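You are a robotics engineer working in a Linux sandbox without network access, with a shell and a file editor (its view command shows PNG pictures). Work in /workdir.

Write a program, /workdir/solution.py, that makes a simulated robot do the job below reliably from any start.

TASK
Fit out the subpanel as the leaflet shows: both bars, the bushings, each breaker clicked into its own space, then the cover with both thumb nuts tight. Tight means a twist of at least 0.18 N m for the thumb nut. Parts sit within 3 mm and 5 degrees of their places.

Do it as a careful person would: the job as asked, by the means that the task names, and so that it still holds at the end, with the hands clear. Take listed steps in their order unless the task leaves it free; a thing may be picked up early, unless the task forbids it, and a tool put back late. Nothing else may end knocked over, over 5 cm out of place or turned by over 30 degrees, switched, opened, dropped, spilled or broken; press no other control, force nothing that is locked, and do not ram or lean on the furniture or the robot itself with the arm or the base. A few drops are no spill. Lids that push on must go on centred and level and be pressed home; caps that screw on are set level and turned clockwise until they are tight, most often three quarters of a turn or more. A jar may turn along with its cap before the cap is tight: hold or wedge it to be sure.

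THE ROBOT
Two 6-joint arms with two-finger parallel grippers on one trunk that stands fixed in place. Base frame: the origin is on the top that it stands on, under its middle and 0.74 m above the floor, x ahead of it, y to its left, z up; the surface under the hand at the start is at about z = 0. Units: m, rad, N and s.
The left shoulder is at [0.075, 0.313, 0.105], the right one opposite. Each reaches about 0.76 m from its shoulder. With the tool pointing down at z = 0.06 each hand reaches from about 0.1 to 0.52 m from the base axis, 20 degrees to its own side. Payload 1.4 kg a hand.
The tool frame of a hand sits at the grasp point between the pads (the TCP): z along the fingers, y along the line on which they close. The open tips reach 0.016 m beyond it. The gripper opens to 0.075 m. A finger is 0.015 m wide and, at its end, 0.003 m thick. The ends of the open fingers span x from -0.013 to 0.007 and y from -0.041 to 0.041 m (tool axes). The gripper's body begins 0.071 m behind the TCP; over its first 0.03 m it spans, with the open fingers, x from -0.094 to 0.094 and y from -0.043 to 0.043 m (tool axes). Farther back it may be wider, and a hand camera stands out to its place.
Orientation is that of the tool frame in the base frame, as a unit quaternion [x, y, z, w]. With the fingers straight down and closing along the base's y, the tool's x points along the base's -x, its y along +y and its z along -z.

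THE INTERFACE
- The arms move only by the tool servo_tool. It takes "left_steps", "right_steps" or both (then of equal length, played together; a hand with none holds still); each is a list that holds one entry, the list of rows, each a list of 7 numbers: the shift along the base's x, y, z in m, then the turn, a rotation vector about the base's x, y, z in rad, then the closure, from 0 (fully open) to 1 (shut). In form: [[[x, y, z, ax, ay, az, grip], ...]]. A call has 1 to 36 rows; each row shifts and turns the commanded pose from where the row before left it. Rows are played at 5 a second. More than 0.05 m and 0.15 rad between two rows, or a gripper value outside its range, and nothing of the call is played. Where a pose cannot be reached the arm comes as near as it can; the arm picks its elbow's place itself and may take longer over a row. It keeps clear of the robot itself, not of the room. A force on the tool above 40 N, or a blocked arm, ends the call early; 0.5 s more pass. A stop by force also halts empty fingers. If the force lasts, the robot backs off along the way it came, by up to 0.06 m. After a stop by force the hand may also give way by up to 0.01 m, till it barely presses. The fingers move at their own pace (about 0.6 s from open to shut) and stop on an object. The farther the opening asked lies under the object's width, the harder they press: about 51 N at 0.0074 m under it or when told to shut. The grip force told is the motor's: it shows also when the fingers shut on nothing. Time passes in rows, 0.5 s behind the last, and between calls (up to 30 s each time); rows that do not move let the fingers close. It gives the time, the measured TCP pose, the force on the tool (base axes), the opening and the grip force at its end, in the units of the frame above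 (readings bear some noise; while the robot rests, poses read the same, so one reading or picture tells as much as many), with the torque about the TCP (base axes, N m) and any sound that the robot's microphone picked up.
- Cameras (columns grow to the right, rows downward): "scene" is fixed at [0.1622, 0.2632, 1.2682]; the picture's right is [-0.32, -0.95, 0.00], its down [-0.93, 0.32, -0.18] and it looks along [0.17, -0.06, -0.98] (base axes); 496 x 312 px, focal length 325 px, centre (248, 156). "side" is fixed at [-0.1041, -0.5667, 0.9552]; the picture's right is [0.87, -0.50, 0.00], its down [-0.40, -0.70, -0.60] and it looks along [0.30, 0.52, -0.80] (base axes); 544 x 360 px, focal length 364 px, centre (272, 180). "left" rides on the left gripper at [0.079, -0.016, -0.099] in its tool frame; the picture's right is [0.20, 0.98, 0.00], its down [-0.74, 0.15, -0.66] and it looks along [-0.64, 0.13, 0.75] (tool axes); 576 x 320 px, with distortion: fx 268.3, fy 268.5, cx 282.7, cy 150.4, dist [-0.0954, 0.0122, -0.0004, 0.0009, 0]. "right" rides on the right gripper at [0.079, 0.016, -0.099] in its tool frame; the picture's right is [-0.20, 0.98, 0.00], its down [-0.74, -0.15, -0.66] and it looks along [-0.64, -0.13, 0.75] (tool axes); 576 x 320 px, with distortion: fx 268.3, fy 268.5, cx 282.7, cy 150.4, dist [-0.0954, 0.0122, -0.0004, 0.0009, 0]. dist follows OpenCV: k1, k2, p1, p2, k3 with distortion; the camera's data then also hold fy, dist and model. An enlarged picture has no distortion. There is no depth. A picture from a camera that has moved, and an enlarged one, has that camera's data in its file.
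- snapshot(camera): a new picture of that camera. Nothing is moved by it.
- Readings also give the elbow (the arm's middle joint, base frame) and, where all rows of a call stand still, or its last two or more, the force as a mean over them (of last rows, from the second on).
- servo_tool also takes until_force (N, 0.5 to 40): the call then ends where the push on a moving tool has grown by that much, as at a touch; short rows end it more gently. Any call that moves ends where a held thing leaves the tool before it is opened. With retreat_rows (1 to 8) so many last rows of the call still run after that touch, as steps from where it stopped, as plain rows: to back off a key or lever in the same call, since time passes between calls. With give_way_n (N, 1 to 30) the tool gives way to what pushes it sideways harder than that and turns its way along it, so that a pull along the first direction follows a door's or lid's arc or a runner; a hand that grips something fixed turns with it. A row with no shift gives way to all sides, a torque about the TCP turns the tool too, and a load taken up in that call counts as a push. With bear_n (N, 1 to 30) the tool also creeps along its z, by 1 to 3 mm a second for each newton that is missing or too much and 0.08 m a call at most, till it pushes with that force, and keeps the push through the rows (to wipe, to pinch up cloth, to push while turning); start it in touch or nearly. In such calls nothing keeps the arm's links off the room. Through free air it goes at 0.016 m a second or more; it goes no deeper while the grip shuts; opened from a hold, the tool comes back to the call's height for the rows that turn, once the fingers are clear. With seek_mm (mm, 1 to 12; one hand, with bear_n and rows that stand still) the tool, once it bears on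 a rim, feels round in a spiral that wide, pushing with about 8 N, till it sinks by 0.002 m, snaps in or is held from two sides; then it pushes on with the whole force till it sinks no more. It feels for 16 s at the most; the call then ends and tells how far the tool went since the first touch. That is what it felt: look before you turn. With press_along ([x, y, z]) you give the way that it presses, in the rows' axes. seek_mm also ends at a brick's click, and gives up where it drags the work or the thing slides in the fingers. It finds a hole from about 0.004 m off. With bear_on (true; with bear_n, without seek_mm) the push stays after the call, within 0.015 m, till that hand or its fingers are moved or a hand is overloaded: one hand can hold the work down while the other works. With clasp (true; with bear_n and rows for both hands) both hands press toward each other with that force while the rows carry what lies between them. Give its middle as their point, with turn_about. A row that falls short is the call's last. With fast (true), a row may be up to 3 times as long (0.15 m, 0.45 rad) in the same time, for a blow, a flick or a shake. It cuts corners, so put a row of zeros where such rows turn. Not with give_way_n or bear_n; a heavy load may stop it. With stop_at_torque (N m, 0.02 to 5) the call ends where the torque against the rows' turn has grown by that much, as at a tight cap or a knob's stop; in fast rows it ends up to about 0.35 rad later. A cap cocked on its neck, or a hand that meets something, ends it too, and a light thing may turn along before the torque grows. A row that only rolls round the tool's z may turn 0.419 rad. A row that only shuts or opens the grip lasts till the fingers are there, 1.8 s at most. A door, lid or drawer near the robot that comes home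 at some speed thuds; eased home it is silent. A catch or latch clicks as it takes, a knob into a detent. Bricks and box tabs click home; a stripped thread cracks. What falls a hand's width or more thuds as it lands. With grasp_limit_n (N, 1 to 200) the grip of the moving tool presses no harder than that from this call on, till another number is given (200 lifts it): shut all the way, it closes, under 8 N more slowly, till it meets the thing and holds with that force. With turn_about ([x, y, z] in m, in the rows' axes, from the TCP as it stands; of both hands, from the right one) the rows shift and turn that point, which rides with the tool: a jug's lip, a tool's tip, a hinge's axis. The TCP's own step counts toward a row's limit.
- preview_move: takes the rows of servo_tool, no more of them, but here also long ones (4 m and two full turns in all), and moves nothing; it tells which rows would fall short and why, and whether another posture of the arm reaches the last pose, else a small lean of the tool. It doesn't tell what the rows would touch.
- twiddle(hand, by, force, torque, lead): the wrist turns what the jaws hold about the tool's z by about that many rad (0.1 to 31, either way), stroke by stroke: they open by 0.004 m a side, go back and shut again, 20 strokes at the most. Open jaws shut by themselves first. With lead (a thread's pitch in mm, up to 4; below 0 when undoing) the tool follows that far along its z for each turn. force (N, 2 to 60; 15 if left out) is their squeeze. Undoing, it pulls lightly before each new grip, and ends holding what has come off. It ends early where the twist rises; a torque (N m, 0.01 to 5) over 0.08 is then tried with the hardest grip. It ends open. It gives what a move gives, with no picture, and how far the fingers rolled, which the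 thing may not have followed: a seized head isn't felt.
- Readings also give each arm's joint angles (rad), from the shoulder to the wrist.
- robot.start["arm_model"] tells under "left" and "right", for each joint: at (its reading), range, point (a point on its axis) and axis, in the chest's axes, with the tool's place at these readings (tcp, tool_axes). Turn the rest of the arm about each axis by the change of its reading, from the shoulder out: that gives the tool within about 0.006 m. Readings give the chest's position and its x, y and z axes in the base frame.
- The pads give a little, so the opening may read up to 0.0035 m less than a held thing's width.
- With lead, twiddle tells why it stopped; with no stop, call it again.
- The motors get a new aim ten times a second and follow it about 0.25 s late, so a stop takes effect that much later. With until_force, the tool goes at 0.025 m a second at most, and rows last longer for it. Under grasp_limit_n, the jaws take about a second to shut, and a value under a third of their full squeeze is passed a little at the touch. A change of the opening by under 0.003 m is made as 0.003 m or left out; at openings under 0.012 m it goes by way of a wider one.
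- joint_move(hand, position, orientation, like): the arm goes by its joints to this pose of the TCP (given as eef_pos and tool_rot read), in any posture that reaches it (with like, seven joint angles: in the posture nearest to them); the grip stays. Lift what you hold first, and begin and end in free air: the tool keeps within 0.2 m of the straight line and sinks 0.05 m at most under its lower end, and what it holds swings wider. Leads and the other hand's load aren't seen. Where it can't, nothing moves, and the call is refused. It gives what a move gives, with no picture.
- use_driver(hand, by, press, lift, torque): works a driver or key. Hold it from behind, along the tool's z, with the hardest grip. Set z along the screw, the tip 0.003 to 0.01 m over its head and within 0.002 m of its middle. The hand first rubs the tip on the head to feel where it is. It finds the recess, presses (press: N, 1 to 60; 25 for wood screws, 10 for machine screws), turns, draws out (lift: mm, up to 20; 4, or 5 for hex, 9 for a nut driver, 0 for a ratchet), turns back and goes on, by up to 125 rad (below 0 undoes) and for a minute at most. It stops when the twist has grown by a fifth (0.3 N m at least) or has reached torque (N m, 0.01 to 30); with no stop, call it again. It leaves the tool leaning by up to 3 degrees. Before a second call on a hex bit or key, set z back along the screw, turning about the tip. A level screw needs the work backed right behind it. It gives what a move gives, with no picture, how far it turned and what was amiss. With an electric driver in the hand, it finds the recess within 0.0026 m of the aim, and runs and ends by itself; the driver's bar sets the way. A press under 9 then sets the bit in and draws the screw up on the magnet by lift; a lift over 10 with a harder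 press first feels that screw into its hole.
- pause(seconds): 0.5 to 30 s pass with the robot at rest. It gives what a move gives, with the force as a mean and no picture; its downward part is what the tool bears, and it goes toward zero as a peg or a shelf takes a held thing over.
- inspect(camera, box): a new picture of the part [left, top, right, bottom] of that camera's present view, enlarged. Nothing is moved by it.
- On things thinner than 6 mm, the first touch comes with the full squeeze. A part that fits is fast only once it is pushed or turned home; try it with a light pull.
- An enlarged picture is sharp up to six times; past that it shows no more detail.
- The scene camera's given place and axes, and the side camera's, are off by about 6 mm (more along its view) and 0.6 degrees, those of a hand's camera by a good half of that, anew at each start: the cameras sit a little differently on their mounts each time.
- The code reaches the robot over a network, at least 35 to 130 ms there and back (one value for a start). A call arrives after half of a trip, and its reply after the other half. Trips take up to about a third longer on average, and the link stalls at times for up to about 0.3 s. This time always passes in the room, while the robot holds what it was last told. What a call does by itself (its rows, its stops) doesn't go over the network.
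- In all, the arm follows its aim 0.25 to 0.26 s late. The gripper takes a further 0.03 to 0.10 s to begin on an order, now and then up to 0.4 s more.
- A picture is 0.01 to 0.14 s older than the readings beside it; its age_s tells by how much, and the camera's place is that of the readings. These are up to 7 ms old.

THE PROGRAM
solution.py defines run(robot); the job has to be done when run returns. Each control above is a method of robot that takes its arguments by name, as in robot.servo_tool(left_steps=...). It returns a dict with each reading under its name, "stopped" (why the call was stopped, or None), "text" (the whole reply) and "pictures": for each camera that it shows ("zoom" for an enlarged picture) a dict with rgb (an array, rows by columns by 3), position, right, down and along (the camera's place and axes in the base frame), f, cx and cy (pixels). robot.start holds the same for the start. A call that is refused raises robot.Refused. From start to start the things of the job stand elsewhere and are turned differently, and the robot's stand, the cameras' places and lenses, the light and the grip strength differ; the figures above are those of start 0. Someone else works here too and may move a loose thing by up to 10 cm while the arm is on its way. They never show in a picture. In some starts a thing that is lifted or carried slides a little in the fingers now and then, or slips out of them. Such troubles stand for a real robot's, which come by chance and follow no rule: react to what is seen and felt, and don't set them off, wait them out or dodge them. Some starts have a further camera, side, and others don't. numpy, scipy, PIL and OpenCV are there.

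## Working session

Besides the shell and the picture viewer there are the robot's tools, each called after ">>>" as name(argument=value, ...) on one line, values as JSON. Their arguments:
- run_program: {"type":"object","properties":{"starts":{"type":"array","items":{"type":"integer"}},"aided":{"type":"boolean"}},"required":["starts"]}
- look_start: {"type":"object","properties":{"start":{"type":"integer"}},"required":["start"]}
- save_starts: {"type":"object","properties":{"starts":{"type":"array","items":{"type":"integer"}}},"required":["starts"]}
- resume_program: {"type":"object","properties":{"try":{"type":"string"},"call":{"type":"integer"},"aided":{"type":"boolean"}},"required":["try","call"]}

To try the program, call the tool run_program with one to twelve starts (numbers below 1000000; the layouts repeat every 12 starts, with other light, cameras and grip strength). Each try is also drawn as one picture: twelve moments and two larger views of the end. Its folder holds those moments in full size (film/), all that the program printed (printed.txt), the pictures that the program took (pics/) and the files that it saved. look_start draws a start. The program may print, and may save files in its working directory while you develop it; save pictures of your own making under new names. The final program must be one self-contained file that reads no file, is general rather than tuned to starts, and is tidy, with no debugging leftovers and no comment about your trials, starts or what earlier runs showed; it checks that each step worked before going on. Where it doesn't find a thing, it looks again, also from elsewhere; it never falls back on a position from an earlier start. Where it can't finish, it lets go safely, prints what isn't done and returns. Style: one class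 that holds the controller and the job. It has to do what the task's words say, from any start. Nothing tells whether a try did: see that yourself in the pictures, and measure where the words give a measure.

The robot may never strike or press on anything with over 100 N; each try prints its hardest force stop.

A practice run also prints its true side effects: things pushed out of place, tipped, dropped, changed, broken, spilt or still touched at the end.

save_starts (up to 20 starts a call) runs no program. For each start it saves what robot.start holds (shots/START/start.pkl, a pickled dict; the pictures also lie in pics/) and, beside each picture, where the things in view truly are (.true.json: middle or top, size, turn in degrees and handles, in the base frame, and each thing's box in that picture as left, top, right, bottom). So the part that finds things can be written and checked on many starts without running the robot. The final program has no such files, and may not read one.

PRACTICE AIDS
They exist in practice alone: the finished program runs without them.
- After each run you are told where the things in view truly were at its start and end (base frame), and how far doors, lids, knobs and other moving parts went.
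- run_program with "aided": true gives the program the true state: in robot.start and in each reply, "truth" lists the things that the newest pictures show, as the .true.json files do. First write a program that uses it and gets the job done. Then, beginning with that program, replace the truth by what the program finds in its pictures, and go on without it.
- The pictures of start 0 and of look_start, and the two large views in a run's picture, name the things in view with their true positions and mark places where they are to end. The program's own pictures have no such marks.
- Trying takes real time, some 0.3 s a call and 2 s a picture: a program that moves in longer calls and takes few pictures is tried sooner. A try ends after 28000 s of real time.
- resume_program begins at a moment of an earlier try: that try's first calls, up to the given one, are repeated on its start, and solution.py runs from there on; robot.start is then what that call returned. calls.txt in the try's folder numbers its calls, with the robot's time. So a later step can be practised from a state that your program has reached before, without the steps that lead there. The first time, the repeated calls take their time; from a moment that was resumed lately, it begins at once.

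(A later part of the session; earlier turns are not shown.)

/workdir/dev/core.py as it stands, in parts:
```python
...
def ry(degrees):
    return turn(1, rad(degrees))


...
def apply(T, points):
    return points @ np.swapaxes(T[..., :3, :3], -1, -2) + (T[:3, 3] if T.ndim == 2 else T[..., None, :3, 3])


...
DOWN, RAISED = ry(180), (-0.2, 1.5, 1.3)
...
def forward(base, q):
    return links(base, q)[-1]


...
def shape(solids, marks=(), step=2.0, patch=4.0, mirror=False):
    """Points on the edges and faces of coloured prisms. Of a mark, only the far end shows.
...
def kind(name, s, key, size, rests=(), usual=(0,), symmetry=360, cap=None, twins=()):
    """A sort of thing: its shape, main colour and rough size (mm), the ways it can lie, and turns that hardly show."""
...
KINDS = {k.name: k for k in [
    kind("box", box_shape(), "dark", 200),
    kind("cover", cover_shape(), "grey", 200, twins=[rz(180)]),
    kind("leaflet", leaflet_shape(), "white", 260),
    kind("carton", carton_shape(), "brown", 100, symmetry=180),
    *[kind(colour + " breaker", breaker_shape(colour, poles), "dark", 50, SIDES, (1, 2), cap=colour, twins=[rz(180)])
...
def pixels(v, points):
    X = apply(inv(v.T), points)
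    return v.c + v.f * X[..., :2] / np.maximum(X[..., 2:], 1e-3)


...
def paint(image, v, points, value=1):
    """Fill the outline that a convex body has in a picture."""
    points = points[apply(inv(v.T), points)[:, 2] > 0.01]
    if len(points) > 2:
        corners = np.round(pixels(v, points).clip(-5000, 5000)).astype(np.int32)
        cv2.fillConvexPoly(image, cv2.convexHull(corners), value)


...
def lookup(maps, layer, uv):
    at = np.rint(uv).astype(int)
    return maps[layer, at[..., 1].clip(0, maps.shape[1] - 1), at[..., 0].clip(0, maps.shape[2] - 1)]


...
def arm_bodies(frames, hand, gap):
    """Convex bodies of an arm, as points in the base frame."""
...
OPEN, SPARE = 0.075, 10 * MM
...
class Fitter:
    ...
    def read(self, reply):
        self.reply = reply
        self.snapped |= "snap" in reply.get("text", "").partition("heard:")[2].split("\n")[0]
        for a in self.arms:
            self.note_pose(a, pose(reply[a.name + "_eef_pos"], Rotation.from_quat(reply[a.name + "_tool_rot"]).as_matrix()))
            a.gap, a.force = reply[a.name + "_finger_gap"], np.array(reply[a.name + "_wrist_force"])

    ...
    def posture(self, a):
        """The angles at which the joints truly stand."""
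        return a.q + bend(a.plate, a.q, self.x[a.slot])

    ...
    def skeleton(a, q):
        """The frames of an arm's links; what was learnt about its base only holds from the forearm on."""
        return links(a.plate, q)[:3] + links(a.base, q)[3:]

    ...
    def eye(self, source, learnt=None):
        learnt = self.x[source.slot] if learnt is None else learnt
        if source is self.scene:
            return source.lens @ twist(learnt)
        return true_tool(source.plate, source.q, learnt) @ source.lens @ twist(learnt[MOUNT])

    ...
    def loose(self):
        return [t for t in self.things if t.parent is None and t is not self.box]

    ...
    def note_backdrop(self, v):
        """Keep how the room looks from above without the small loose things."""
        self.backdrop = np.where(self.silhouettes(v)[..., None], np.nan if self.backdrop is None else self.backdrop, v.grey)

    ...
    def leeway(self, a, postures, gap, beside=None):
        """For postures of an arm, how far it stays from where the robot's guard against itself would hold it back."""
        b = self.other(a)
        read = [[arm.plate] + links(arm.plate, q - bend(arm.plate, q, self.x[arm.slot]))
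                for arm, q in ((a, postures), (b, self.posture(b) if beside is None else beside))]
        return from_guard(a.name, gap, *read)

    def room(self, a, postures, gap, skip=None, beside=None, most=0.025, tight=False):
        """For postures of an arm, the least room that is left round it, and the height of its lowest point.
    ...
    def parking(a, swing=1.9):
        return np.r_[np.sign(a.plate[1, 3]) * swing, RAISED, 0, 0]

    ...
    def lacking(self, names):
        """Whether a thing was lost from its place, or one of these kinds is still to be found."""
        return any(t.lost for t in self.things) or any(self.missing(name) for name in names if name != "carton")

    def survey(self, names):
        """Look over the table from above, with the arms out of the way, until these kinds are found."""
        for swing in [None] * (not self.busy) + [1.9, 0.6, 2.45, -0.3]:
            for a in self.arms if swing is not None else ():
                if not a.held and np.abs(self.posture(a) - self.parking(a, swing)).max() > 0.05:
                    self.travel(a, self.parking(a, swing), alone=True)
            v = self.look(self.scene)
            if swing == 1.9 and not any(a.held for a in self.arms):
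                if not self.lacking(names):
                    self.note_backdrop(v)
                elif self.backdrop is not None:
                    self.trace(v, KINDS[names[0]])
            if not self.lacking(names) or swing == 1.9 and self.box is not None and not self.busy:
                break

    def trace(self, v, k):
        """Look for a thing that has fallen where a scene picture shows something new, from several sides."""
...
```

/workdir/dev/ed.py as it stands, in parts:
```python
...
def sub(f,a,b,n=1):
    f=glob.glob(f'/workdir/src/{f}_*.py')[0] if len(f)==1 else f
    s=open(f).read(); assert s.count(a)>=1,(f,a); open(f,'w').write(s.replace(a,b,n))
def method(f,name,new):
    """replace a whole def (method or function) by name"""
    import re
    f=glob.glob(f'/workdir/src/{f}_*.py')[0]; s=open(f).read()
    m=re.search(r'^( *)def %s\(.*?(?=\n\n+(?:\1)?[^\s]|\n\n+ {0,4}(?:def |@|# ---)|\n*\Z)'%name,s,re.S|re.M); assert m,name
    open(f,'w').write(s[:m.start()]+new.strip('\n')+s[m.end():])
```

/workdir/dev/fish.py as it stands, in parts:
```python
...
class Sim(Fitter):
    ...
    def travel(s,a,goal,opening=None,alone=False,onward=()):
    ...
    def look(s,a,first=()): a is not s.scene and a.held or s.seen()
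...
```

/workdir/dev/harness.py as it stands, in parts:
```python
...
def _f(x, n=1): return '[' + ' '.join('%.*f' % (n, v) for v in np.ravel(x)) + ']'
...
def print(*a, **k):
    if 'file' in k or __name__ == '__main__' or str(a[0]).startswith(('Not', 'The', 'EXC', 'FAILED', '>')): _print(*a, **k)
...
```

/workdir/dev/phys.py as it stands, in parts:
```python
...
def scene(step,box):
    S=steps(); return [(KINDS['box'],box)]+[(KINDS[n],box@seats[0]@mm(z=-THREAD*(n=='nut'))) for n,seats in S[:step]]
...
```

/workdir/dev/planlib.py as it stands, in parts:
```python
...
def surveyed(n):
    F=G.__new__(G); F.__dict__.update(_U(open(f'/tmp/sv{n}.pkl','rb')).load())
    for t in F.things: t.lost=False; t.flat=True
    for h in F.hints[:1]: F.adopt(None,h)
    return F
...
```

View /workdir/v/a.png

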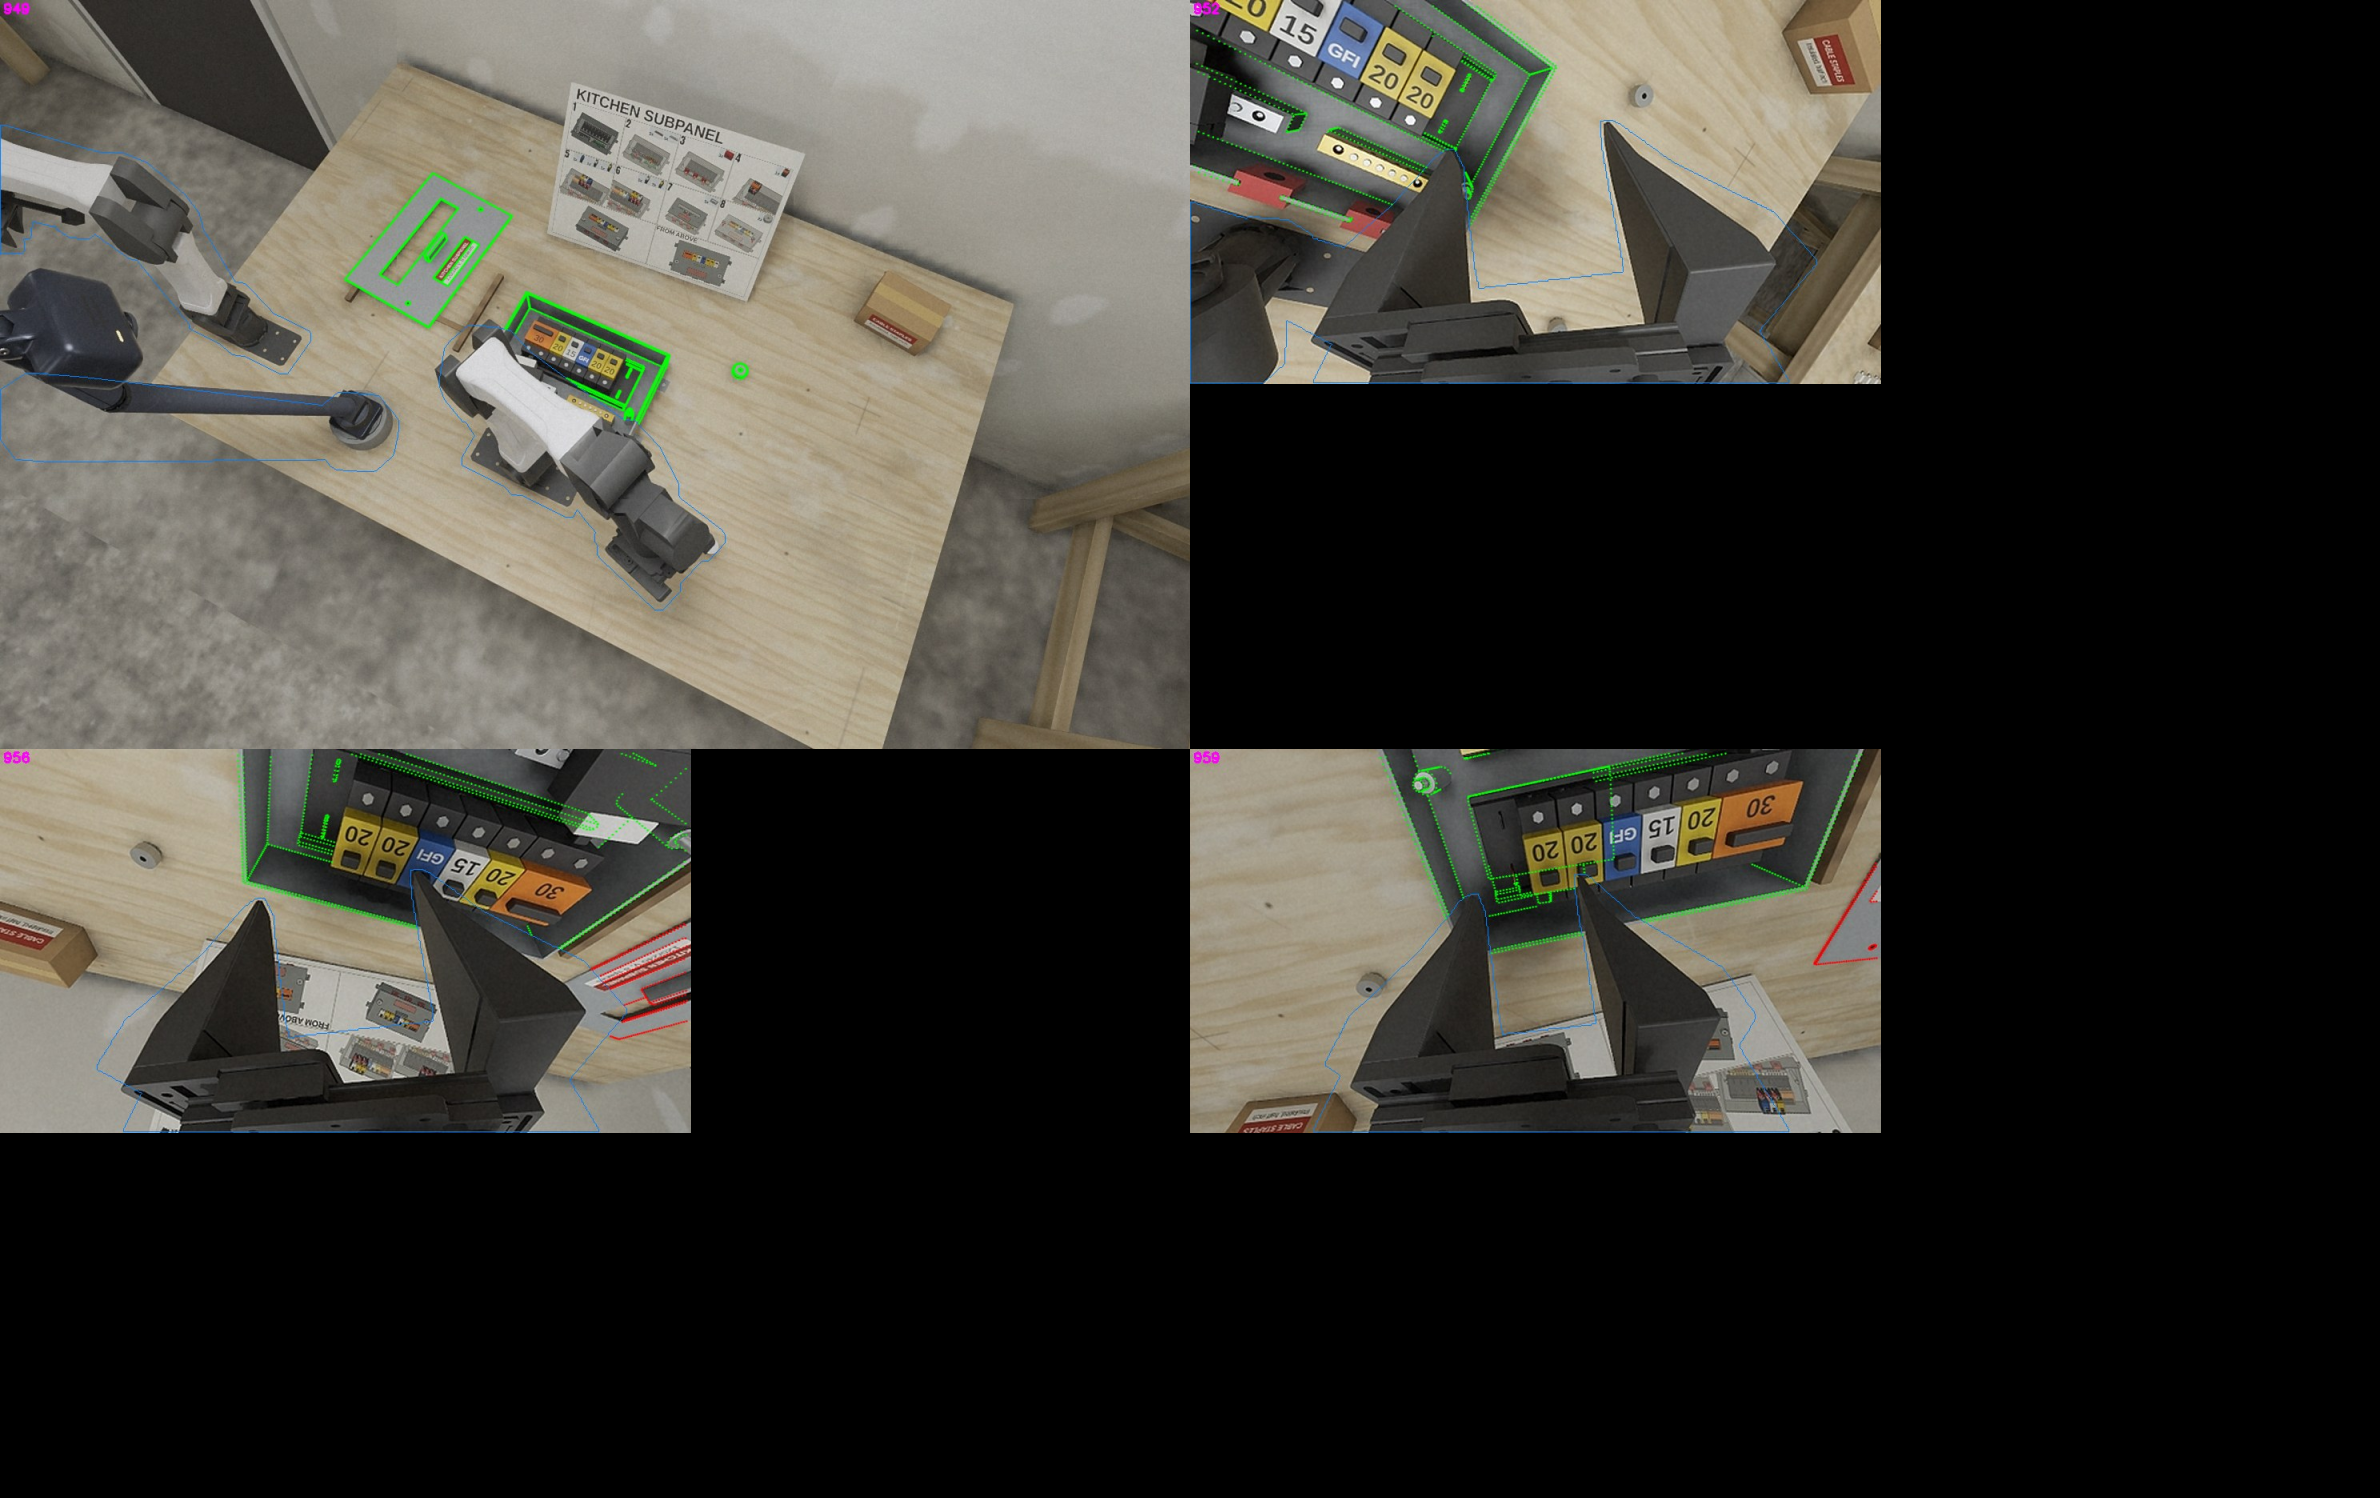

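```bash
cd /workdir/dev; sed -n 1114,1162p ../runs/048_start1000/log.txt | grep -v "obs" | cut -c1-170; python3 ov.py 48_1000:$(sed -n 1114,1162p ../runs/048_start1000/log.txt | grep PIC | awk '{print $1}' | head -6 | tr '\n' ',' | sed 's/,$//') 3 0.55; cat ../src/g_move.py | sed -n 1,140p
```

```text
 641   897 DROP sabotage white breaker in box at [-86 44 171]
 642   898   mv r 1 [165.7 -253.7 180.6] miss [0.2 1.5 1.2][0.2 -0.3 -0.1] F [-1 -0 -1] gap 59.4    
 643   899   mv r 1 [165.9 -253.5 181.5] miss [0.2 0.1 0.9][0.1 -0.1 0.0] F [0 -2 0] gap 0.0    
 643   899 !! TROUBLE fitting the white breaker RuntimeError('sabotage')
 643   899 RECOVER
 644   904   mv r 17 [-5.1 -551.3 251.7] miss [1.5 -0.1 -0.9][0.4 -0.2 0.1] F [0 1 -1] gap 0.0    
 653   904 PIC scene f 872
 654   912   mv l 15 [299.0 457.3 258.4] miss [-0.6 1.1 0.7][-0.2 0.2 0.3] F [-2 -1 -0] gap 24.1    
 655   915   mv r 14 [305.7 -446.3 260.2] miss [-2.1 0.5 0.7][-0.2 -0.1 -0.2] F [-1 0 -2] gap 0.0    
 664   915 PIC scene f 872
 665   924   mv l 19 [-136.4 474.9 249.2] miss [0.6 -1.5 -1.3][0.4 0.1 -0.3] F [-0 1 2] gap 24.1    
 666   929   mv r 19 [-126.2 -469.4 249.8] miss [2.8 -2.6 -0.6][-0.3 0.0 0.2] F [1 0 -2] gap 0.0    
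 675   929 PIC scene f 872
 676   940   mv l 26 [335.1 221.9 260.1] miss [-0.0 1.2 2.4][-0.0 0.1 0.1] F [-2 0 -2] gap 24.1    
 677   946   mv r 26 [339.6 -208.8 260.9] miss [-3.8 3.0 -1.0][-0.1 0.3 -0.1] F [-1 -1 -0] gap 0.0    
 686   946 PIC scene f 872
 686   946 TAKE white breaker right axis 2 odd lean 46 [319 -846 12]

    # ------------------------------------------------------------ room to move

    def other(self, a):
        return self.arms[a is self.arms[0]]

    def obstacles(self, skip=None):
        return ([(t.kind.shape, self.place_of(t), BYSTANDERS.get(t.kind.name, 0)) for t in self.things
                 if t is not skip and (t.parent is None or t.parent is self.box)]
                + [(FOOT, a.plate, 0) for a in self.arms])

    def over_slats(self, points):
        i, j = np.moveaxis(np.rint((points[..., :2] - TABLE_CORNER) / CELL).astype(int).clip(0, np.array(TABLE_CELLS) - 1), -1, 0)
        return np.hypot(self.to_slats[i, j], np.maximum(points[..., 2] - 0.012, 0))

    def leeway(self, a, postures, gap, beside=None):
        """For postures of an arm, how far it stays from where the robot's guard against itself would hold it back."""
        b = self.other(a)
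        read = [[arm.plate] + links(arm.plate, q - bend(arm.plate, q, self.x[arm.slot]))
                for arm, q in ((a, postures), (b, self.posture(b) if beside is None else beside))]
        return from_guard(a.name, gap, *read)

    def room(self, a, postures, gap, skip=None, beside=None, most=0.025, tight=False):
        """For postures of an arm, the least room that is left round it, and the height of its lowest point.

        The thing named by skip is left out, whether it lies or is held; beside is the other arm's posture.
        """
        frames, b, leeway = self.skeleton(a, postures), self.other(a), self.leeway(a, postures, gap, beside)
        local, needs = hand_points(a.name, gap, tight)
        points, bodies, own = apply(frames[6], local), capsules(frames), as_room(leeway)
        if a.held and a.held is not skip:
            skin = apply(a.held.T, a.held.kind.skin)
            own = np.minimum(own, (from_capsules(apply(frames[6], skin), bodies[:3] + POLE) - 0.02 * norm(skin, axis=1)).min(1))
            points, needs = np.concatenate([points, apply(frames[6], skin)], 1), np.r_[needs, 0.02 * norm(skin, axis=1)]
        lowest = (points[..., 2] - needs).min(1)
        balls = [(p + t * (q - p), radius + 0.008) for p, q, radius in bodies[3:] for t in (0.33, 0.67, 1)]
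        points = np.concatenate([points, np.stack([p for p, _ in balls], 1)], 1)
        needs = np.r_[needs, [radius for _, radius in balls]]
        theirs = self.skeleton(b, self.posture(b) if beside is None else beside)
        theirs = capsules(theirs)[2:] + [(theirs[5][:3, 3], theirs[6][:3, 3], 0.11)]
        around = np.minimum(from_capsules(points, theirs) - 0.005 - needs, 3 * (points[..., 2] - needs))
        if skip is None or skip.kind.name != "cover":
            around = np.minimum(around, self.over_slats(points) - needs)
        return np.min([own, around.min(1), clearance(self.obstacles(skip), points, needs, most)], 0), lowest

    def nearest(self, a, T):
        """The posture that brings the tool to a place, leaning from the pose as far as the joints need it."""
        offsets, q = self.x[a.slot][OFFSETS], inverse(a.base, T)[0]
        low, high = JOINT_LOW + offsets + [0.05, 0.05, 0.45, 0.05, 0.05, 0.05], upper_limits(q[2]) + offsets - 0.05
        if (q > low).all() and (q < high).all():
            return q
        return least_squares(lambda q: untwist(inv(T) @ forward(a.base, q)) * np.repeat([60, 1], 3),
                             q.clip(low + 0.01, high - 0.01), bounds=(low, high), max_nfev=30).x

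    def over(self, a, T, height, gap):
        """A posture some height over a tool pose, and farther from the arm's base if there is more room there."""
        out = (T[:3, 3] - a.plate[:3, 3]) * [1, 1, 0]
        Q = np.array([self.nearest(a, shifted(T, height * way_out(T) + step * MM * out / norm(out))) for step in (0, 10, 20, 35)])
        return Q[self.room(a, Q, gap, beside=self.parking(self.other(a)), most=3 * MM)[0].round(5).argmax()]

    def clear_part(self, a, corners, gap, ends):
        """Postures on straight lines between some, as far as they keep clear of everything and, far from a way's ends, high."""
        way = np.vstack([corners[0]] + [np.linspace(p, q, int(np.abs(q - p).max() / 0.025) + 2)[1:] for p, q in zip(corners, corners[1:])])
        T = forward(a.base, way)
        gone = np.r_[0, np.cumsum(norm(np.diff(T[:, :3, 3], axis=0), axis=1) + 0.05 * norm(np.diff(way, axis=0), axis=1))]
        i = np.unique(np.r_[np.searchsorted(gone, np.arange(0, gone[-1], 0.012)), 0, len(way) - 1])
        room, lowest = self.room(a, np.vstack([ends, way[i]]), gap)
        from_ends = norm(T[i, :3, 3] - forward(a.base, ends)[:, None, :3, 3], axis=2) + 0.05 * norm(way[i] - ends[:, None], axis=2)
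        need_room = np.minimum(room[:2, None] - 0.002 - 0.3 * np.maximum(room[:2, None], 0) + 0.12 * from_ends, 0.015).min(0)
        need_height = np.minimum(lowest[:2, None] - 0.012 + 0.45 * from_ends, 0.078).min(0)
        clear = np.logical_and.accumulate((room[2:] >= need_room) & (lowest[2:] >= need_height))
        return way[:i[clear].max(initial=0) + 1]

    def ways(self, a, ends, gap):
        """Clear ways between two postures: straight, lifted at the ends, higher up, or where two random trees meet."""
        first, last = ([q] + [self.nearest(a, shifted(forward(a.base, q), dz * UP)) for dz in (0.025, 0.05, 0.08)] for q in ends)
        trials = [first[:i] + last[:j][::-1] for i, j in ((1, 1), (2, 2), (3, 3), (4, 4), (1, 3), (3, 1), (2, 4), (4, 2))]
        for share, i, j in [(share, i, j) for share in (0.4, 1) for i, j in ((3, 3), (1, 1), (4, 4), (1, 4), (4, 1))]:
            raised = [q + share * (np.r_[q[0], RAISED, 0, q[5]] - q) for q in (first[i - 1], last[j - 1])]
            trials.append(first[:i] + raised + last[:j][::-1])
        for corners in trials:
            way = self.clear_part(a, corners, gap, ends)
            if np.allclose(way[-1], ends[1]):
                yield way
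        trees = [[self.clear_part(a, lifted[:i], gap, ends) for i in (1, 3)] for lifted in (first, last)]
        for n in range(250):
            aim = ends[0] + self.rng.random() * (ends[1] - ends[0])
            aim = np.r_[aim[0], RAISED, 0, aim[5]] + self.rng.normal(size=6) * (0.3 + n / 500) * [1, 1, 1, 1, 1, 1.7]
            aim = aim.clip(JOINT_LOW + [0.17, 0.17, 0.7, 0.17, 0.5, 0.17], JOINT_HIGH - [0.17, 0.17, 0.17, 0.17, 0.5, 0.17])
            for tree in trees[::(-1) ** n]:
                branch = min(tree, key=lambda branch: norm(branch[-1] - aim))
                tree.append(np.vstack([branch, self.clear_part(a, [branch[-1], aim], gap, ends)]))
                aim = tree[-1][-1]
            if np.allclose(trees[0][-1][-1], trees[1][-1][-1]):
                yield np.vstack([trees[0].pop(), trees[1].pop()[::-1]])

    def held_back(self, a, postures):
        """How many of some postures in a row are still ahead where the robot would hold the arm back, if it would.

        The last one may be missed by a little, and by more from afar, where the preview is less exact.
        """
        if self.leeway(a, postures, a.gap).min() < 0.02:
            text = self.robot.preview_move(**self.rows(a, [a.read] + [self.reading_for(a, q) for q in postures]))["text"]
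            short = re.search(r"row (\d+): the arm would meet[^;]*; short by ([\d.]+) m", text)
            allowed = 0.003 + 0.02 * distance(self.tool(a), forward(a.base, postures[-1]))[0]
            if short and (int(short[1]) < len(postures) or float(short[2]) > allowed):
                return len(postures) + 1 - int(short[1])

    def route(self, a, goal, gap, onward=()):
        """A clear way to a posture, on which the robot won't hold the arm back and from which it can go onward."""
        if self.room(a, goal[None], gap)[0][0] < -2 * MM:
            raise RuntimeError(f"the {a.name} arm has no room where it is to go")
        for way in islice(self.ways(a, np.array([self.posture(a), goal]), gap), 25):
            held_back = self.held_back(a, np.vstack([way[::1 + len(way) // 28], goal, *onward]))
            if held_back is None:
                return way
            if held_back <= len(onward) + 1:
                break
        raise RuntimeError(f"the {a.name} arm finds no clear way")

    # ------------------------------------------------------------ moving

    @staticmethod
    def rows(a, poses):
        grip = float(np.clip(1 - a.opening / OPEN, 0, 1))
        return {a.name + "_steps": [[[*map(float, B[:3, 3] - A[:3, 3]), *map(float, rotvec(B @ inv(A))), grip]
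                                     for A, B in zip(poses, poses[1:])]]}

    def play(self, a, poses, origin=None, **options):
        """Lead the tool through poses, as its readings go. Tells why it was stopped, if it was.

        The rows start from the last reading, which makes up for how far the tool had trailed, or from an origin.
        """
        poses = [a.read if origin is None else origin, *poses]
        for first in range(0, len(poses) - 1, 36):
            self.read(self.robot.servo_tool(**self.rows(a, poses[first:first + 37]), **options))
            if self.reply["stopped"]:
                break
        return self.reply["stopped"]
```

```bash
cd /workdir/dev; python3 ov.py 48_1000:653,664,675,686 2 0.6; grep -n "def parking" -A14 ../src/g_move.py; grep -n "RAISED" ../src/*.py | head -3; sed -n 140,215p ../src/g_move.py
```

```text
170:    def parking(a, swing=1.9):
171-        return np.r_[np.sign(a.plate[1, 3]) * swing, RAISED, 0, 0]
172-
173-    def reading_at(self, a, T):
174-        return self.reading_for(a, inverse(a.base, T @ inv(twist(self.x[a.slot][LOCAL])))[0])
175-
176-    def glide(self, a, T, speed=0.06, **options):
177-        """Move the tool straight to a true pose nearby. Tells why it was stopped, if it was."""
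178-        goal = self.reading_at(a, T)
179-        shift, angle = distance(a.read, goal)
180-        rows = int(max(shift / (0.2 * speed), angle / (60 * speed))) + 1
181-        return self.play(a, [between(a.read, goal, (i + 1) / rows) for i in range(rows)], **options)
182-
183-    def settle(self, a, T, within=0.6 * MM, tries=4, speed=0.06, **options):
184-        """Bring the tool to a true pose nearby, through free air, and make up for the joints' friction."""
../src/a_base.py:105:DOWN, RAISED = ry(180), (-0.2, 1.5, 1.3)
../src/g_move.py:79:            raised = [q + share * (np.r_[q[0], RAISED, 0, q[5]] - q) for q in (first[i - 1], last[j - 1])]
../src/g_move.py:88:            aim = np.r_[aim[0], RAISED, 0, aim[5]] + self.rng.normal(size=6) * (0.3 + n / 500) * [1, 1, 1, 1, 1, 1.7]

    def reading_for(self, a, q):
        """What the tool's pose reads when the joints truly stand at q."""
        learnt = self.x[a.slot]
        return forward(a.plate, q - bend(a.plate, q - bend(a.plate, q, learnt), learnt))

    def travel(self, a, goal, opening=None, alone=False, onward=()):
        """Go to a posture by a clear way, after the other arm has made room."""
        b = self.other(a)
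        if not alone and np.abs(self.posture(b) - self.parking(b)).max() > 0.15:
            self.travel(b, self.parking(b), alone=True)
        if opening is not None and opening != a.opening:
            room = self.room(a, np.tile(self.posture(a), (16, 1)), np.linspace(a.gap, opening, 16))[0]
            if room.min() < min(2 * MM, room[0] - 0.5 * MM):
                self.travel(a, self.parking(a))
            self.set_fingers(a, opening)
        way = self.route(a, goal, a.gap, onward)
        T = forward(a.base, way)
        effort = np.r_[0, np.cumsum(np.max([norm(np.diff(T[:, :3, 3], axis=0), axis=1) / 0.042, norm(rotvec(T[1:] @ inv(T[:-1])), axis=1) / 0.13,
                                            np.abs(np.diff(way, axis=0)).max(1) / 0.16], 0) + 1e-9)]
        rows = int(effort[-1]) + 5
        pace = np.minimum(np.minimum(np.arange(rows), np.arange(rows)[::-1]) * 0.3 + 0.2, 1)
        at = np.cumsum(pace) / pace.sum() * effort[-1]
        poses = [self.reading_for(a, q) for q in np.array([np.interp(at, effort, column) for column in way.T]).T]
        stopped = self.play(a, poses)
        if stopped or distance(a.read, poses[-1])[0] > 0.025:
            a.astray = not stopped
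            raise RuntimeError(f"the {a.name} arm was held up on its way: {stopped}")

    @staticmethod
    def parking(a, swing=1.9):
        return np.r_[np.sign(a.plate[1, 3]) * swing, RAISED, 0, 0]

    def reading_at(self, a, T):
        return self.reading_for(a, inverse(a.base, T @ inv(twist(self.x[a.slot][LOCAL])))[0])

    def glide(self, a, T, speed=0.06, **options):
        """Move the tool straight to a true pose nearby. Tells why it was stopped, if it was."""
        goal = self.reading_at(a, T)
        shift, angle = distance(a.read, goal)
        rows = int(max(shift / (0.2 * speed), angle / (60 * speed))) + 1
        return self.play(a, [between(a.read, goal, (i + 1) / rows) for i in range(rows)], **options)

    def settle(self, a, T, within=0.6 * MM, tries=4, speed=0.06, **options):
        """Bring the tool to a true pose nearby, through free air, and make up for the joints' friction."""
        for left in range(tries, 0, -1):
            shift, angle = distance(self.tool(a), T)
            if shift < within and angle < 0.3 + 0.5 * within / MM:
                break
            stopped = self.glide(a, T, speed, **options)
            miss = max(np.divide(distance(self.tool(a), T), (0.009, 3)))
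            if stopped or miss > (2.4 if left == tries else 1):
                a.astray = not stopped
                raise RuntimeError(f"the {a.name} hand was held up: {stopped}")

    def aim_anew(self, a):
        """Bring an arm's command, which has run away from the arm, back to close by where it is."""
        shifts = np.array([(0, 0, 0.02), (0, 0, 0), *(grid(20, 20) + 0.015 * UP)])
        Q = np.array([self.nearest(a, shifted(self.tool(a), shift)) for shift in shifts])
        for q in Q[np.argsort(-self.room(a, Q, a.gap, most=0.01)[0], kind="stable")]:
            T = self.reading_for(a, q)
            with suppress(self.robot.Refused):
                self.read(self.robot.joint_move(hand=a.name, position=T[:3, 3].tolist(), like=list(self.reply[a.name + "_joint angles"]),
                                                orientation=Rotation.from_matrix(T[:3, :3]).as_quat().tolist()))
                a.astray = False
                return
        raise RuntimeError(f"the {a.name} arm is stuck")

    def set_fingers(self, a, opening, **options):
        a.opening = opening
        self.play(a, [a.read], **options)

    # ------------------------------------------------------------ planning how a thing gets to its place

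    def strain(self, a, thing, places, grasps, exact=True, slack=0.0, banned=(), lift=LIFT, tight=False):
        """The cost of holding a thing at places by grasps; only the exact one heeds what is in the way.
```

View /workdir/v/a.png

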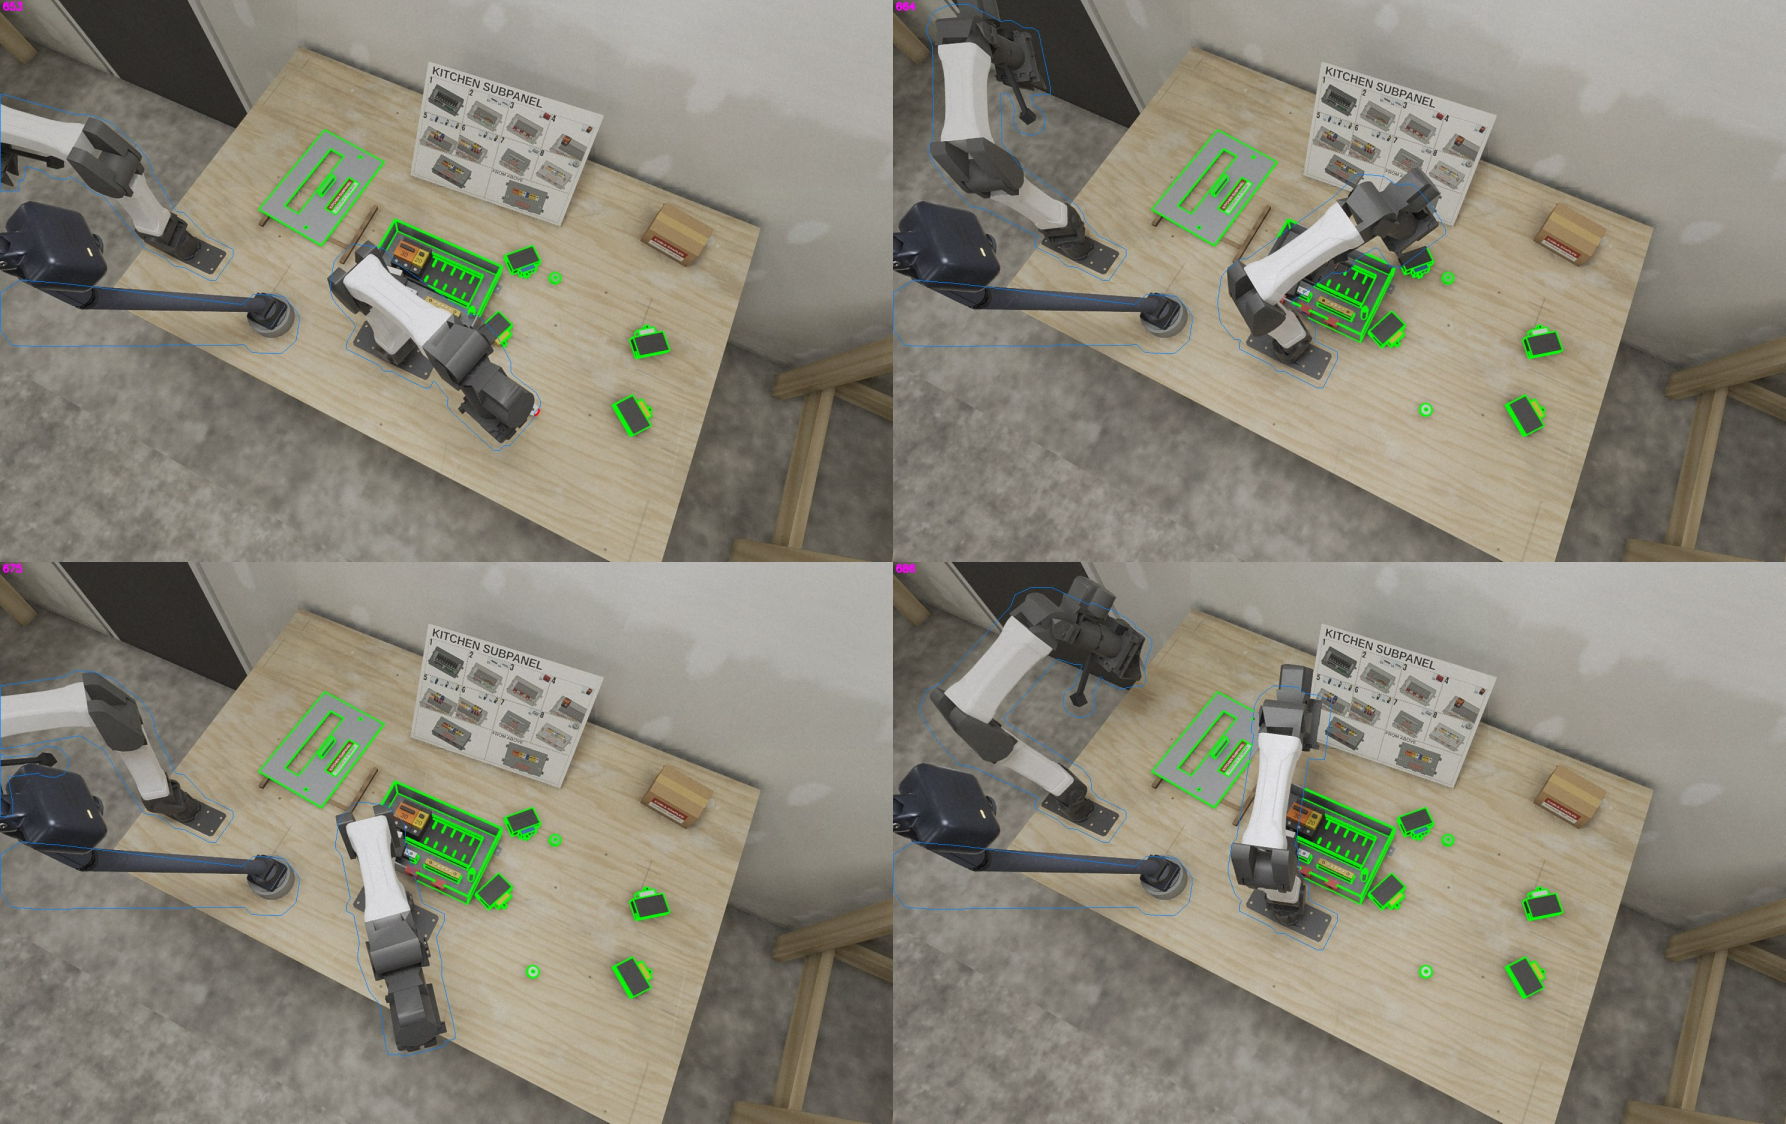

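```bash
cd /workdir/dev; export OMP_NUM_THREADS=1 OPENBLAS_NUM_THREADS=1; cat planlib.py | head -30; cat > t_park.py <<'EOF'
exec(open('/workdir/dev/planlib.py').read())
cands=[(1.9,-0.2,1.5,1.3),(1.9,0.2,1.2,1.3),(1.9,0.4,1.0,1.3),(1.9,0.55,0.85,1.3),(2.2,0.4,1.0,1.3),(2.2,0.55,0.85,1.3),(1.9,0.7,0.6,1.3)]
for s in range(12):
    F=surveyed(s); row=[]
    cam=F.eye(F.scene); v=NS(T=cam,f=F.scene.f*2,c=F.scene.c*2)
    pts=apply(F.box.T,np.array([(x,y,z) for x in np.linspace(-.1,.1,11) for y in np.linspace(-.15,.15,15) for z in (0.01,0.05)]))
    near=apply(F.box.T,np.array([(x,y,0.01) for x in np.linspace(-.15,.2,15) for y in np.linspace(-.4,.4,25)]))
    th=np.array([apply(t.T,t.kind.shape.centre) for t in F.loose()])
    for c in cands:
        m=np.zeros(tuple(F.scene.size[::-1]*2),np.uint8)
        for a in F.arms:
            q=np.r_[np.sign(a.plate[1,3])*c[0],c[1:],0,0]
            for b in arm_bodies(F.skeleton(a,q),a.name,OPEN): paint(m,v,b)
        m=cv2.dilate(m,np.ones((7,7),np.uint8))
        row.append('%3.0f%% %2.0f%% %d'%(100*(lookup(m[None],0,pixels(v,pts))>0).mean(),100*(lookup(m[None],0,pixels(v,near))>0).mean(),(lookup(m[None],0,pixels(v,th))>0).sum()))
    print(s,_f(cam[:3,3],2),' | '.join(row))
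a=F.arms[0]
for c in cands:
    q=np.r_[c,0,0]; T=forward(a.base,q); print(c,_f(T[:3,3],2),_f(T[:3,2],2),'leeway',F.leeway(a,q[None],OPEN),'lowest',F.room(a,q[None],OPEN)[1])
EOF
python3 t_park.py
```

```text
# offline: plan and route the whole job kinematically from the surveys of t_surv.py
exec(open('/workdir/dev/rawlib.py').read())
class G(Fitter):
    def held_back(s,a,Q): return None
def surveyed(n):
    F=G.__new__(G); F.__dict__.update(_U(open(f'/tmp/sv{n}.pkl','rb')).load())
    for t in F.things: t.lost=False; t.flat=True
    for h in F.hints[:1]: F.adopt(None,h)
    return F
def put(F,a,q): F.note_pose(a,F.reading_for(a,q))
0 [0.00 0.45 1.21]   0%  2% 0 |   0%  0% 0 |   0%  0% 0 |   0%  0% 0 |   0%  0% 0 |   0%  0% 0 |   0%  0% 0
1 [0.11 0.07 1.22]   0%  0% 0 |   0%  0% 0 |   0%  0% 0 |   0%  0% 0 |   0%  0% 0 |   0%  0% 0 |   0%  0% 0
2 [0.11 -0.35 1.30]   0%  2% 0 |   0%  1% 0 |   0%  1% 0 |   0%  1% 0 |   0%  1% 0 |   0%  1% 0 |   0%  1% 0
3 [0.46 0.20 1.24]   0%  0% 0 |   0%  0% 0 |   0%  0% 0 |   0%  0% 0 |   0%  0% 0 |   0%  0% 0 |   0%  0% 0
4 [-0.17 -0.28 1.60]  25% 14% 2 |   6%  8% 2 |   0%  6% 2 |   0%  5% 2 |   0%  2% 1 |   0%  1% 1 |   0%  3% 2
5 [0.05 -0.06 1.29]   0%  1% 0 |   0%  0% 0 |   0%  0% 0 |   0%  0% 0 |   0%  0% 0 |   0%  0% 0 |   0%  0% 0
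6 [-0.15 -0.54 1.51]  20% 14% 0 |   5%  6% 0 |   1%  5% 0 |   0%  3% 0 |   0%  2% 0 |   0%  1% 0 |   0%  3% 0
7 [-0.18 -0.10 1.54]   7%  8% 2 |   0%  2% 2 |   0%  1% 2 |   0%  0% 2 |   0%  0% 1 |   0%  0% 1 |   0%  0% 2
8 [-0.01 0.55 1.28]   0%  2% 0 |   0%  0% 0 |   0%  0% 0 |   0%  0% 0 |   0%  0% 0 |   0%  0% 0 |   0%  0% 0
9 [-0.04 -0.16 1.22]  16% 12% 2 |   1%  7% 2 |   0%  6% 2 |   0%  4% 2 |   0%  2% 0 |   0%  1% 0 |   0%  3% 2
10 [-0.14 -0.32 1.57]  25% 15% 2 |   7%  9% 2 |   1%  7% 2 |   0%  6% 2 |   0%  3% 0 |   0%  2% 0 |   0%  5% 2
11 [0.50 0.27 1.28]   0%  1% 0 |   0%  1% 0 |   0%  1% 0 |   0%  1% 0 |   0%  1% 0 |   0%  1% 0 |   0%  1% 0
(1.9, -0.2, 1.5, 1.3) [-0.03 0.56 0.26] [-0.15 0.49 -0.86] leeway [0.1309] lowest [0.2393]
(1.9, 0.2, 1.2, 1.3) [-0.06 0.65 0.23] [-0.12 0.40 -0.91] leeway [0.1579] lowest [0.2084]
(1.9, 0.4, 1.0, 1.3) [-0.08 0.69 0.21] [-0.12 0.40 -0.91] leeway [0.1675] lowest [0.1926]
(1.9, 0.55, 0.85, 1.3) [-0.09 0.73 0.19] [-0.12 0.40 -0.91] leeway [0.1699] lowest [0.1743]
(2.2, 0.4, 1.0, 1.3) [-0.19 0.64 0.21] [-0.24 0.35 -0.91] leeway [0.1675] lowest [0.191]
(2.2, 0.55, 0.85, 1.3) [-0.21 0.67 0.19] [-0.24 0.35 -0.91] leeway [0.1699] lowest [0.1725]
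(1.9, 0.7, 0.6, 1.3) [-0.10 0.77 0.20] [-0.15 0.49 -0.86] leeway [0.1702] lowest [0.1813]
```

```bash
cd /workdir/dev; export OMP_NUM_THREADS=1 OPENBLAS_NUM_THREADS=1; cat ed.py; cat > e1.py <<'EOF'
exec(open('ed.py').read())
sub('a','DOWN, RAISED = ry(180), (-0.2, 1.5, 1.3)','DOWN, RAISED, PARKED = ry(180), (-0.2, 1.5, 1.3), (2.2, 0.4, 0.92, 1.3)')
sub('g','''    def parking(a, swing=1.9):
        return np.r_[np.sign(a.plate[1, 3]) * swing, RAISED, 0, 0]''','''    def parking(a, angles=PARKED):
        return np.r_[np.sign(a.plate[1, 3]) * angles[0], angles[1:], 0, 0]''')
method('h','survey','''    def survey(self, names):
        """Look over the table from above, with the arms out of the way, until these kinds are found."""
        for angles in [None] * (not self.busy) + [PARKED] + [(swing, *RAISED) for swing in (0.6, 1.6, -0.3)]:
            for a in self.arms if angles else ():
                if not a.held and np.abs(self.posture(a) - self.parking(a, angles)).max() > 0.05:
                    self.travel(a, self.parking(a, angles), alone=True)
            v = self.look(self.scene)
            if angles is PARKED and not any(a.held for a in self.arms):
                if not self.lacking(names):
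                    self.note_backdrop(v)
                elif self.backdrop is not None:
                    self.trace(v, KINDS[names[0]])
            if not self.lacking(names) or angles is PARKED and self.box is not None and not self.busy:
                break
''')
EOF
python3 e1.py; grep -n "parking\|1\.9" ../src/*.py harness.py sab.py fish.py | cut -c1-170; grep -n "" ../runs/048_start2006/log.txt | grep -E "STEP|TROUBLE|ADOPT|DROP|FAILED|SAB|TAKE|LOCATE" | tail -32 | cut -c1-190
```

```text
import glob
def sub(f,a,b,n=1):
    f=glob.glob(f'/workdir/src/{f}_*.py')[0] if len(f)==1 else f
    s=open(f).read(); assert s.count(a)>=1,(f,a); open(f,'w').write(s.replace(a,b,n))
def method(f,name,new):
    """replace a whole def (method or function) by name"""
    import re
    f=glob.glob(f'/workdir/src/{f}_*.py')[0]; s=open(f).read()
    m=re.search(r'^( *)def %s\(.*?(?=\n\n+(?:\1)?[^\s]|\n\n+ {0,4}(?:def |@|# ---)|\n*\Z)'%name,s,re.S|re.M); assert m,name
    open(f,'w').write(s[:m.start()]+new.strip('\n')+s[m.end():])
../src/d_find.py:206:PLAUSIBLE, CERTAIN_NEAR, CERTAIN = 1.35, 1.62, 1.9
../src/g_move.py:59:        return Q[self.room(a, Q, gap, beside=self.parking(self.other(a)), most=3 * MM)[0].round(5).argmax()]
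../src/g_move.py:149:        if not alone and np.abs(self.posture(b) - self.parking(b)).max() > 0.15:
../src/g_move.py:150:            self.travel(b, self.parking(b), alone=True)
../src/g_move.py:154:                self.travel(a, self.parking(a))
../src/g_move.py:170:    def parking(a, angles=PARKED):
../src/g_move.py:224:        which, parked = np.isfinite(cost), self.parking(self.other(a))
../src/h_job.py:19:                if not a.held and np.abs(self.posture(a) - self.parking(a, angles)).max() > 0.05:
../src/h_job.py:20:                    self.travel(a, self.parking(a, angles), alone=True)
../src/h_job.py:52:        Q = rng.uniform([azimuth - 0.9, -0.5, 0.9, 0.2, -0.8, -1.9], [azimuth + 0.9, 0.9, 2.2, 1.36, 0.8, 1.9], (30000, 6))
../src/h_job.py:55:              & (np.abs(Q[:, 0] - 0.45 * np.sign(a.plate[1, 3])) < 1.95)][:200]
../src/h_job.py:58:        room, lowest = self.room(a, Q, OPEN, beside=self.parking(self.other(a)), most=0.05)
../src/h_job.py:72:        for a in sorted(self.arms, key=lambda a: abs(norm(point - a.base[:3, 3]) - 0.38) + 0.1 * (norm(a.q - self.parking(a)) < 0.3)):
../src/h_job.py:589:            self.travel(a, self.parking(a), alone=True)
sab.py:13:                if m > 0.15 and self.room(a, q[None], OPEN, beside=self.parking(self.other(a)))[0][0] > 0.01: break
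fish.py:16:        if not alone: b=s.other(a); s.note_pose(b,forward(b.base,s.parking(b)))
fish.py:48:    for a in F.arms: a.base=a.plate; a.astray=False; a.q=None; F.note_pose(a,forward(a.plate,F.parking(a)))
1202: 703   947 STEP fitting the yellow breaker
1212: 713   951 TAKE yellow breaker right axis 2 odd lean 26 [222 -736 12]
1246: 736   982 TAKE yellow breaker right axis 0  lean 42 [170 -694 12]
1272: 754  1010 TAKE yellow breaker right axis 0  lean 6 [120 -620 0]
1315: 778  1039 STEP fitting the yellow breaker
1324: 788  1043 TAKE yellow breaker right axis 2 odd lean 26 [389 -580 12]
1353: 808  1072 TAKE yellow breaker right axis 0  lean 42 [440 -574 12]
1383: 827  1098 TAKE yellow breaker right axis 0  lean 6 [420 -480 0]
1427: 852  1127 STEP fitting the white breaker
1435: 862  1131 TAKE white breaker right axis 0  lean 42 [309 -594 12]
1464: 881  1156 TAKE white breaker right axis 0  lean 6 [280 -620 0]
1507: 907  1183 STEP fitting the cover
1514: 917  1187 TAKE cover right axis 0  lean 10 [285 46 12]
1529: 928  1207 DROP sabotage cover in box at [38 137 132]
1532: 930  1209 !! TROUBLE fitting the cover RuntimeError('sabotage')
1540: 940  1216 TAKE cover left axis 0 odd lean 50 [304 -142 10]
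1547: 944  1234 !! TROUBLE fitting the cover RuntimeError("the left hand was held up: stopped in row 2 (left hand): the force on the tool changed by as much as was asked; the commanded pose 
1556: 955  1243 TAKE cover left axis 0 odd lean 41 [311 -142 15]
1562: 958  1259 !! TROUBLE fitting the cover RuntimeError("the left hand was held up: stopped in row 3 (left hand): the force on the tool changed by as much as was asked; the commanded pose 
1570: 968  1267 TAKE cover left axis 0 odd lean 54 [316 -141 21]
1577: 972  1284 !! TROUBLE fitting the cover RuntimeError("the left hand was held up: stopped in row 3 (left hand): the force on the tool changed by as much as was asked; the commanded pose 
1586: 983  1293 TAKE cover right axis 0  lean 7 [324 -145 22]
1593: 987  1306 !! TROUBLE fitting the cover RuntimeError("the right hand was held up: stopped in row 3 (right hand): the force on the tool changed by as much as was asked; the commanded pos
1602: 998  1315 TAKE cover left axis 0 odd lean 43 [324 -140 26]
1608:1001  1330 !! TROUBLE fitting the cover RuntimeError("the left hand was held up: stopped in row 2 (left hand): the force on the tool changed by as much as was asked; the commanded pose 
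1616:1011  1338 TAKE cover right axis 0  lean 15 [324 -138 30]
1622:1014  1349 !! TROUBLE fitting the cover RuntimeError("the right hand was held up: stopped in row 2 (right hand): the force on the tool changed by as much as was asked; the commanded pos
1630:1024  1357   ADOPT cover [348 -140 8] up [-0.0 -0.0 1.0] score 1.79
1632:1024  1357 TAKE cover left axis 0  lean 46 [348 -140 8]
1638:1027  1370 !! TROUBLE fitting the cover RuntimeError("the left hand was held up: stopped in row 3 (left hand): the force on the tool changed by as much as was asked; the commanded pose 
1639:1027  1370 == MARK FAILED fitting the cover real 1643 cpu 225 pics 450 rss 806
1640:1027  1370 STEP withdrawing
```

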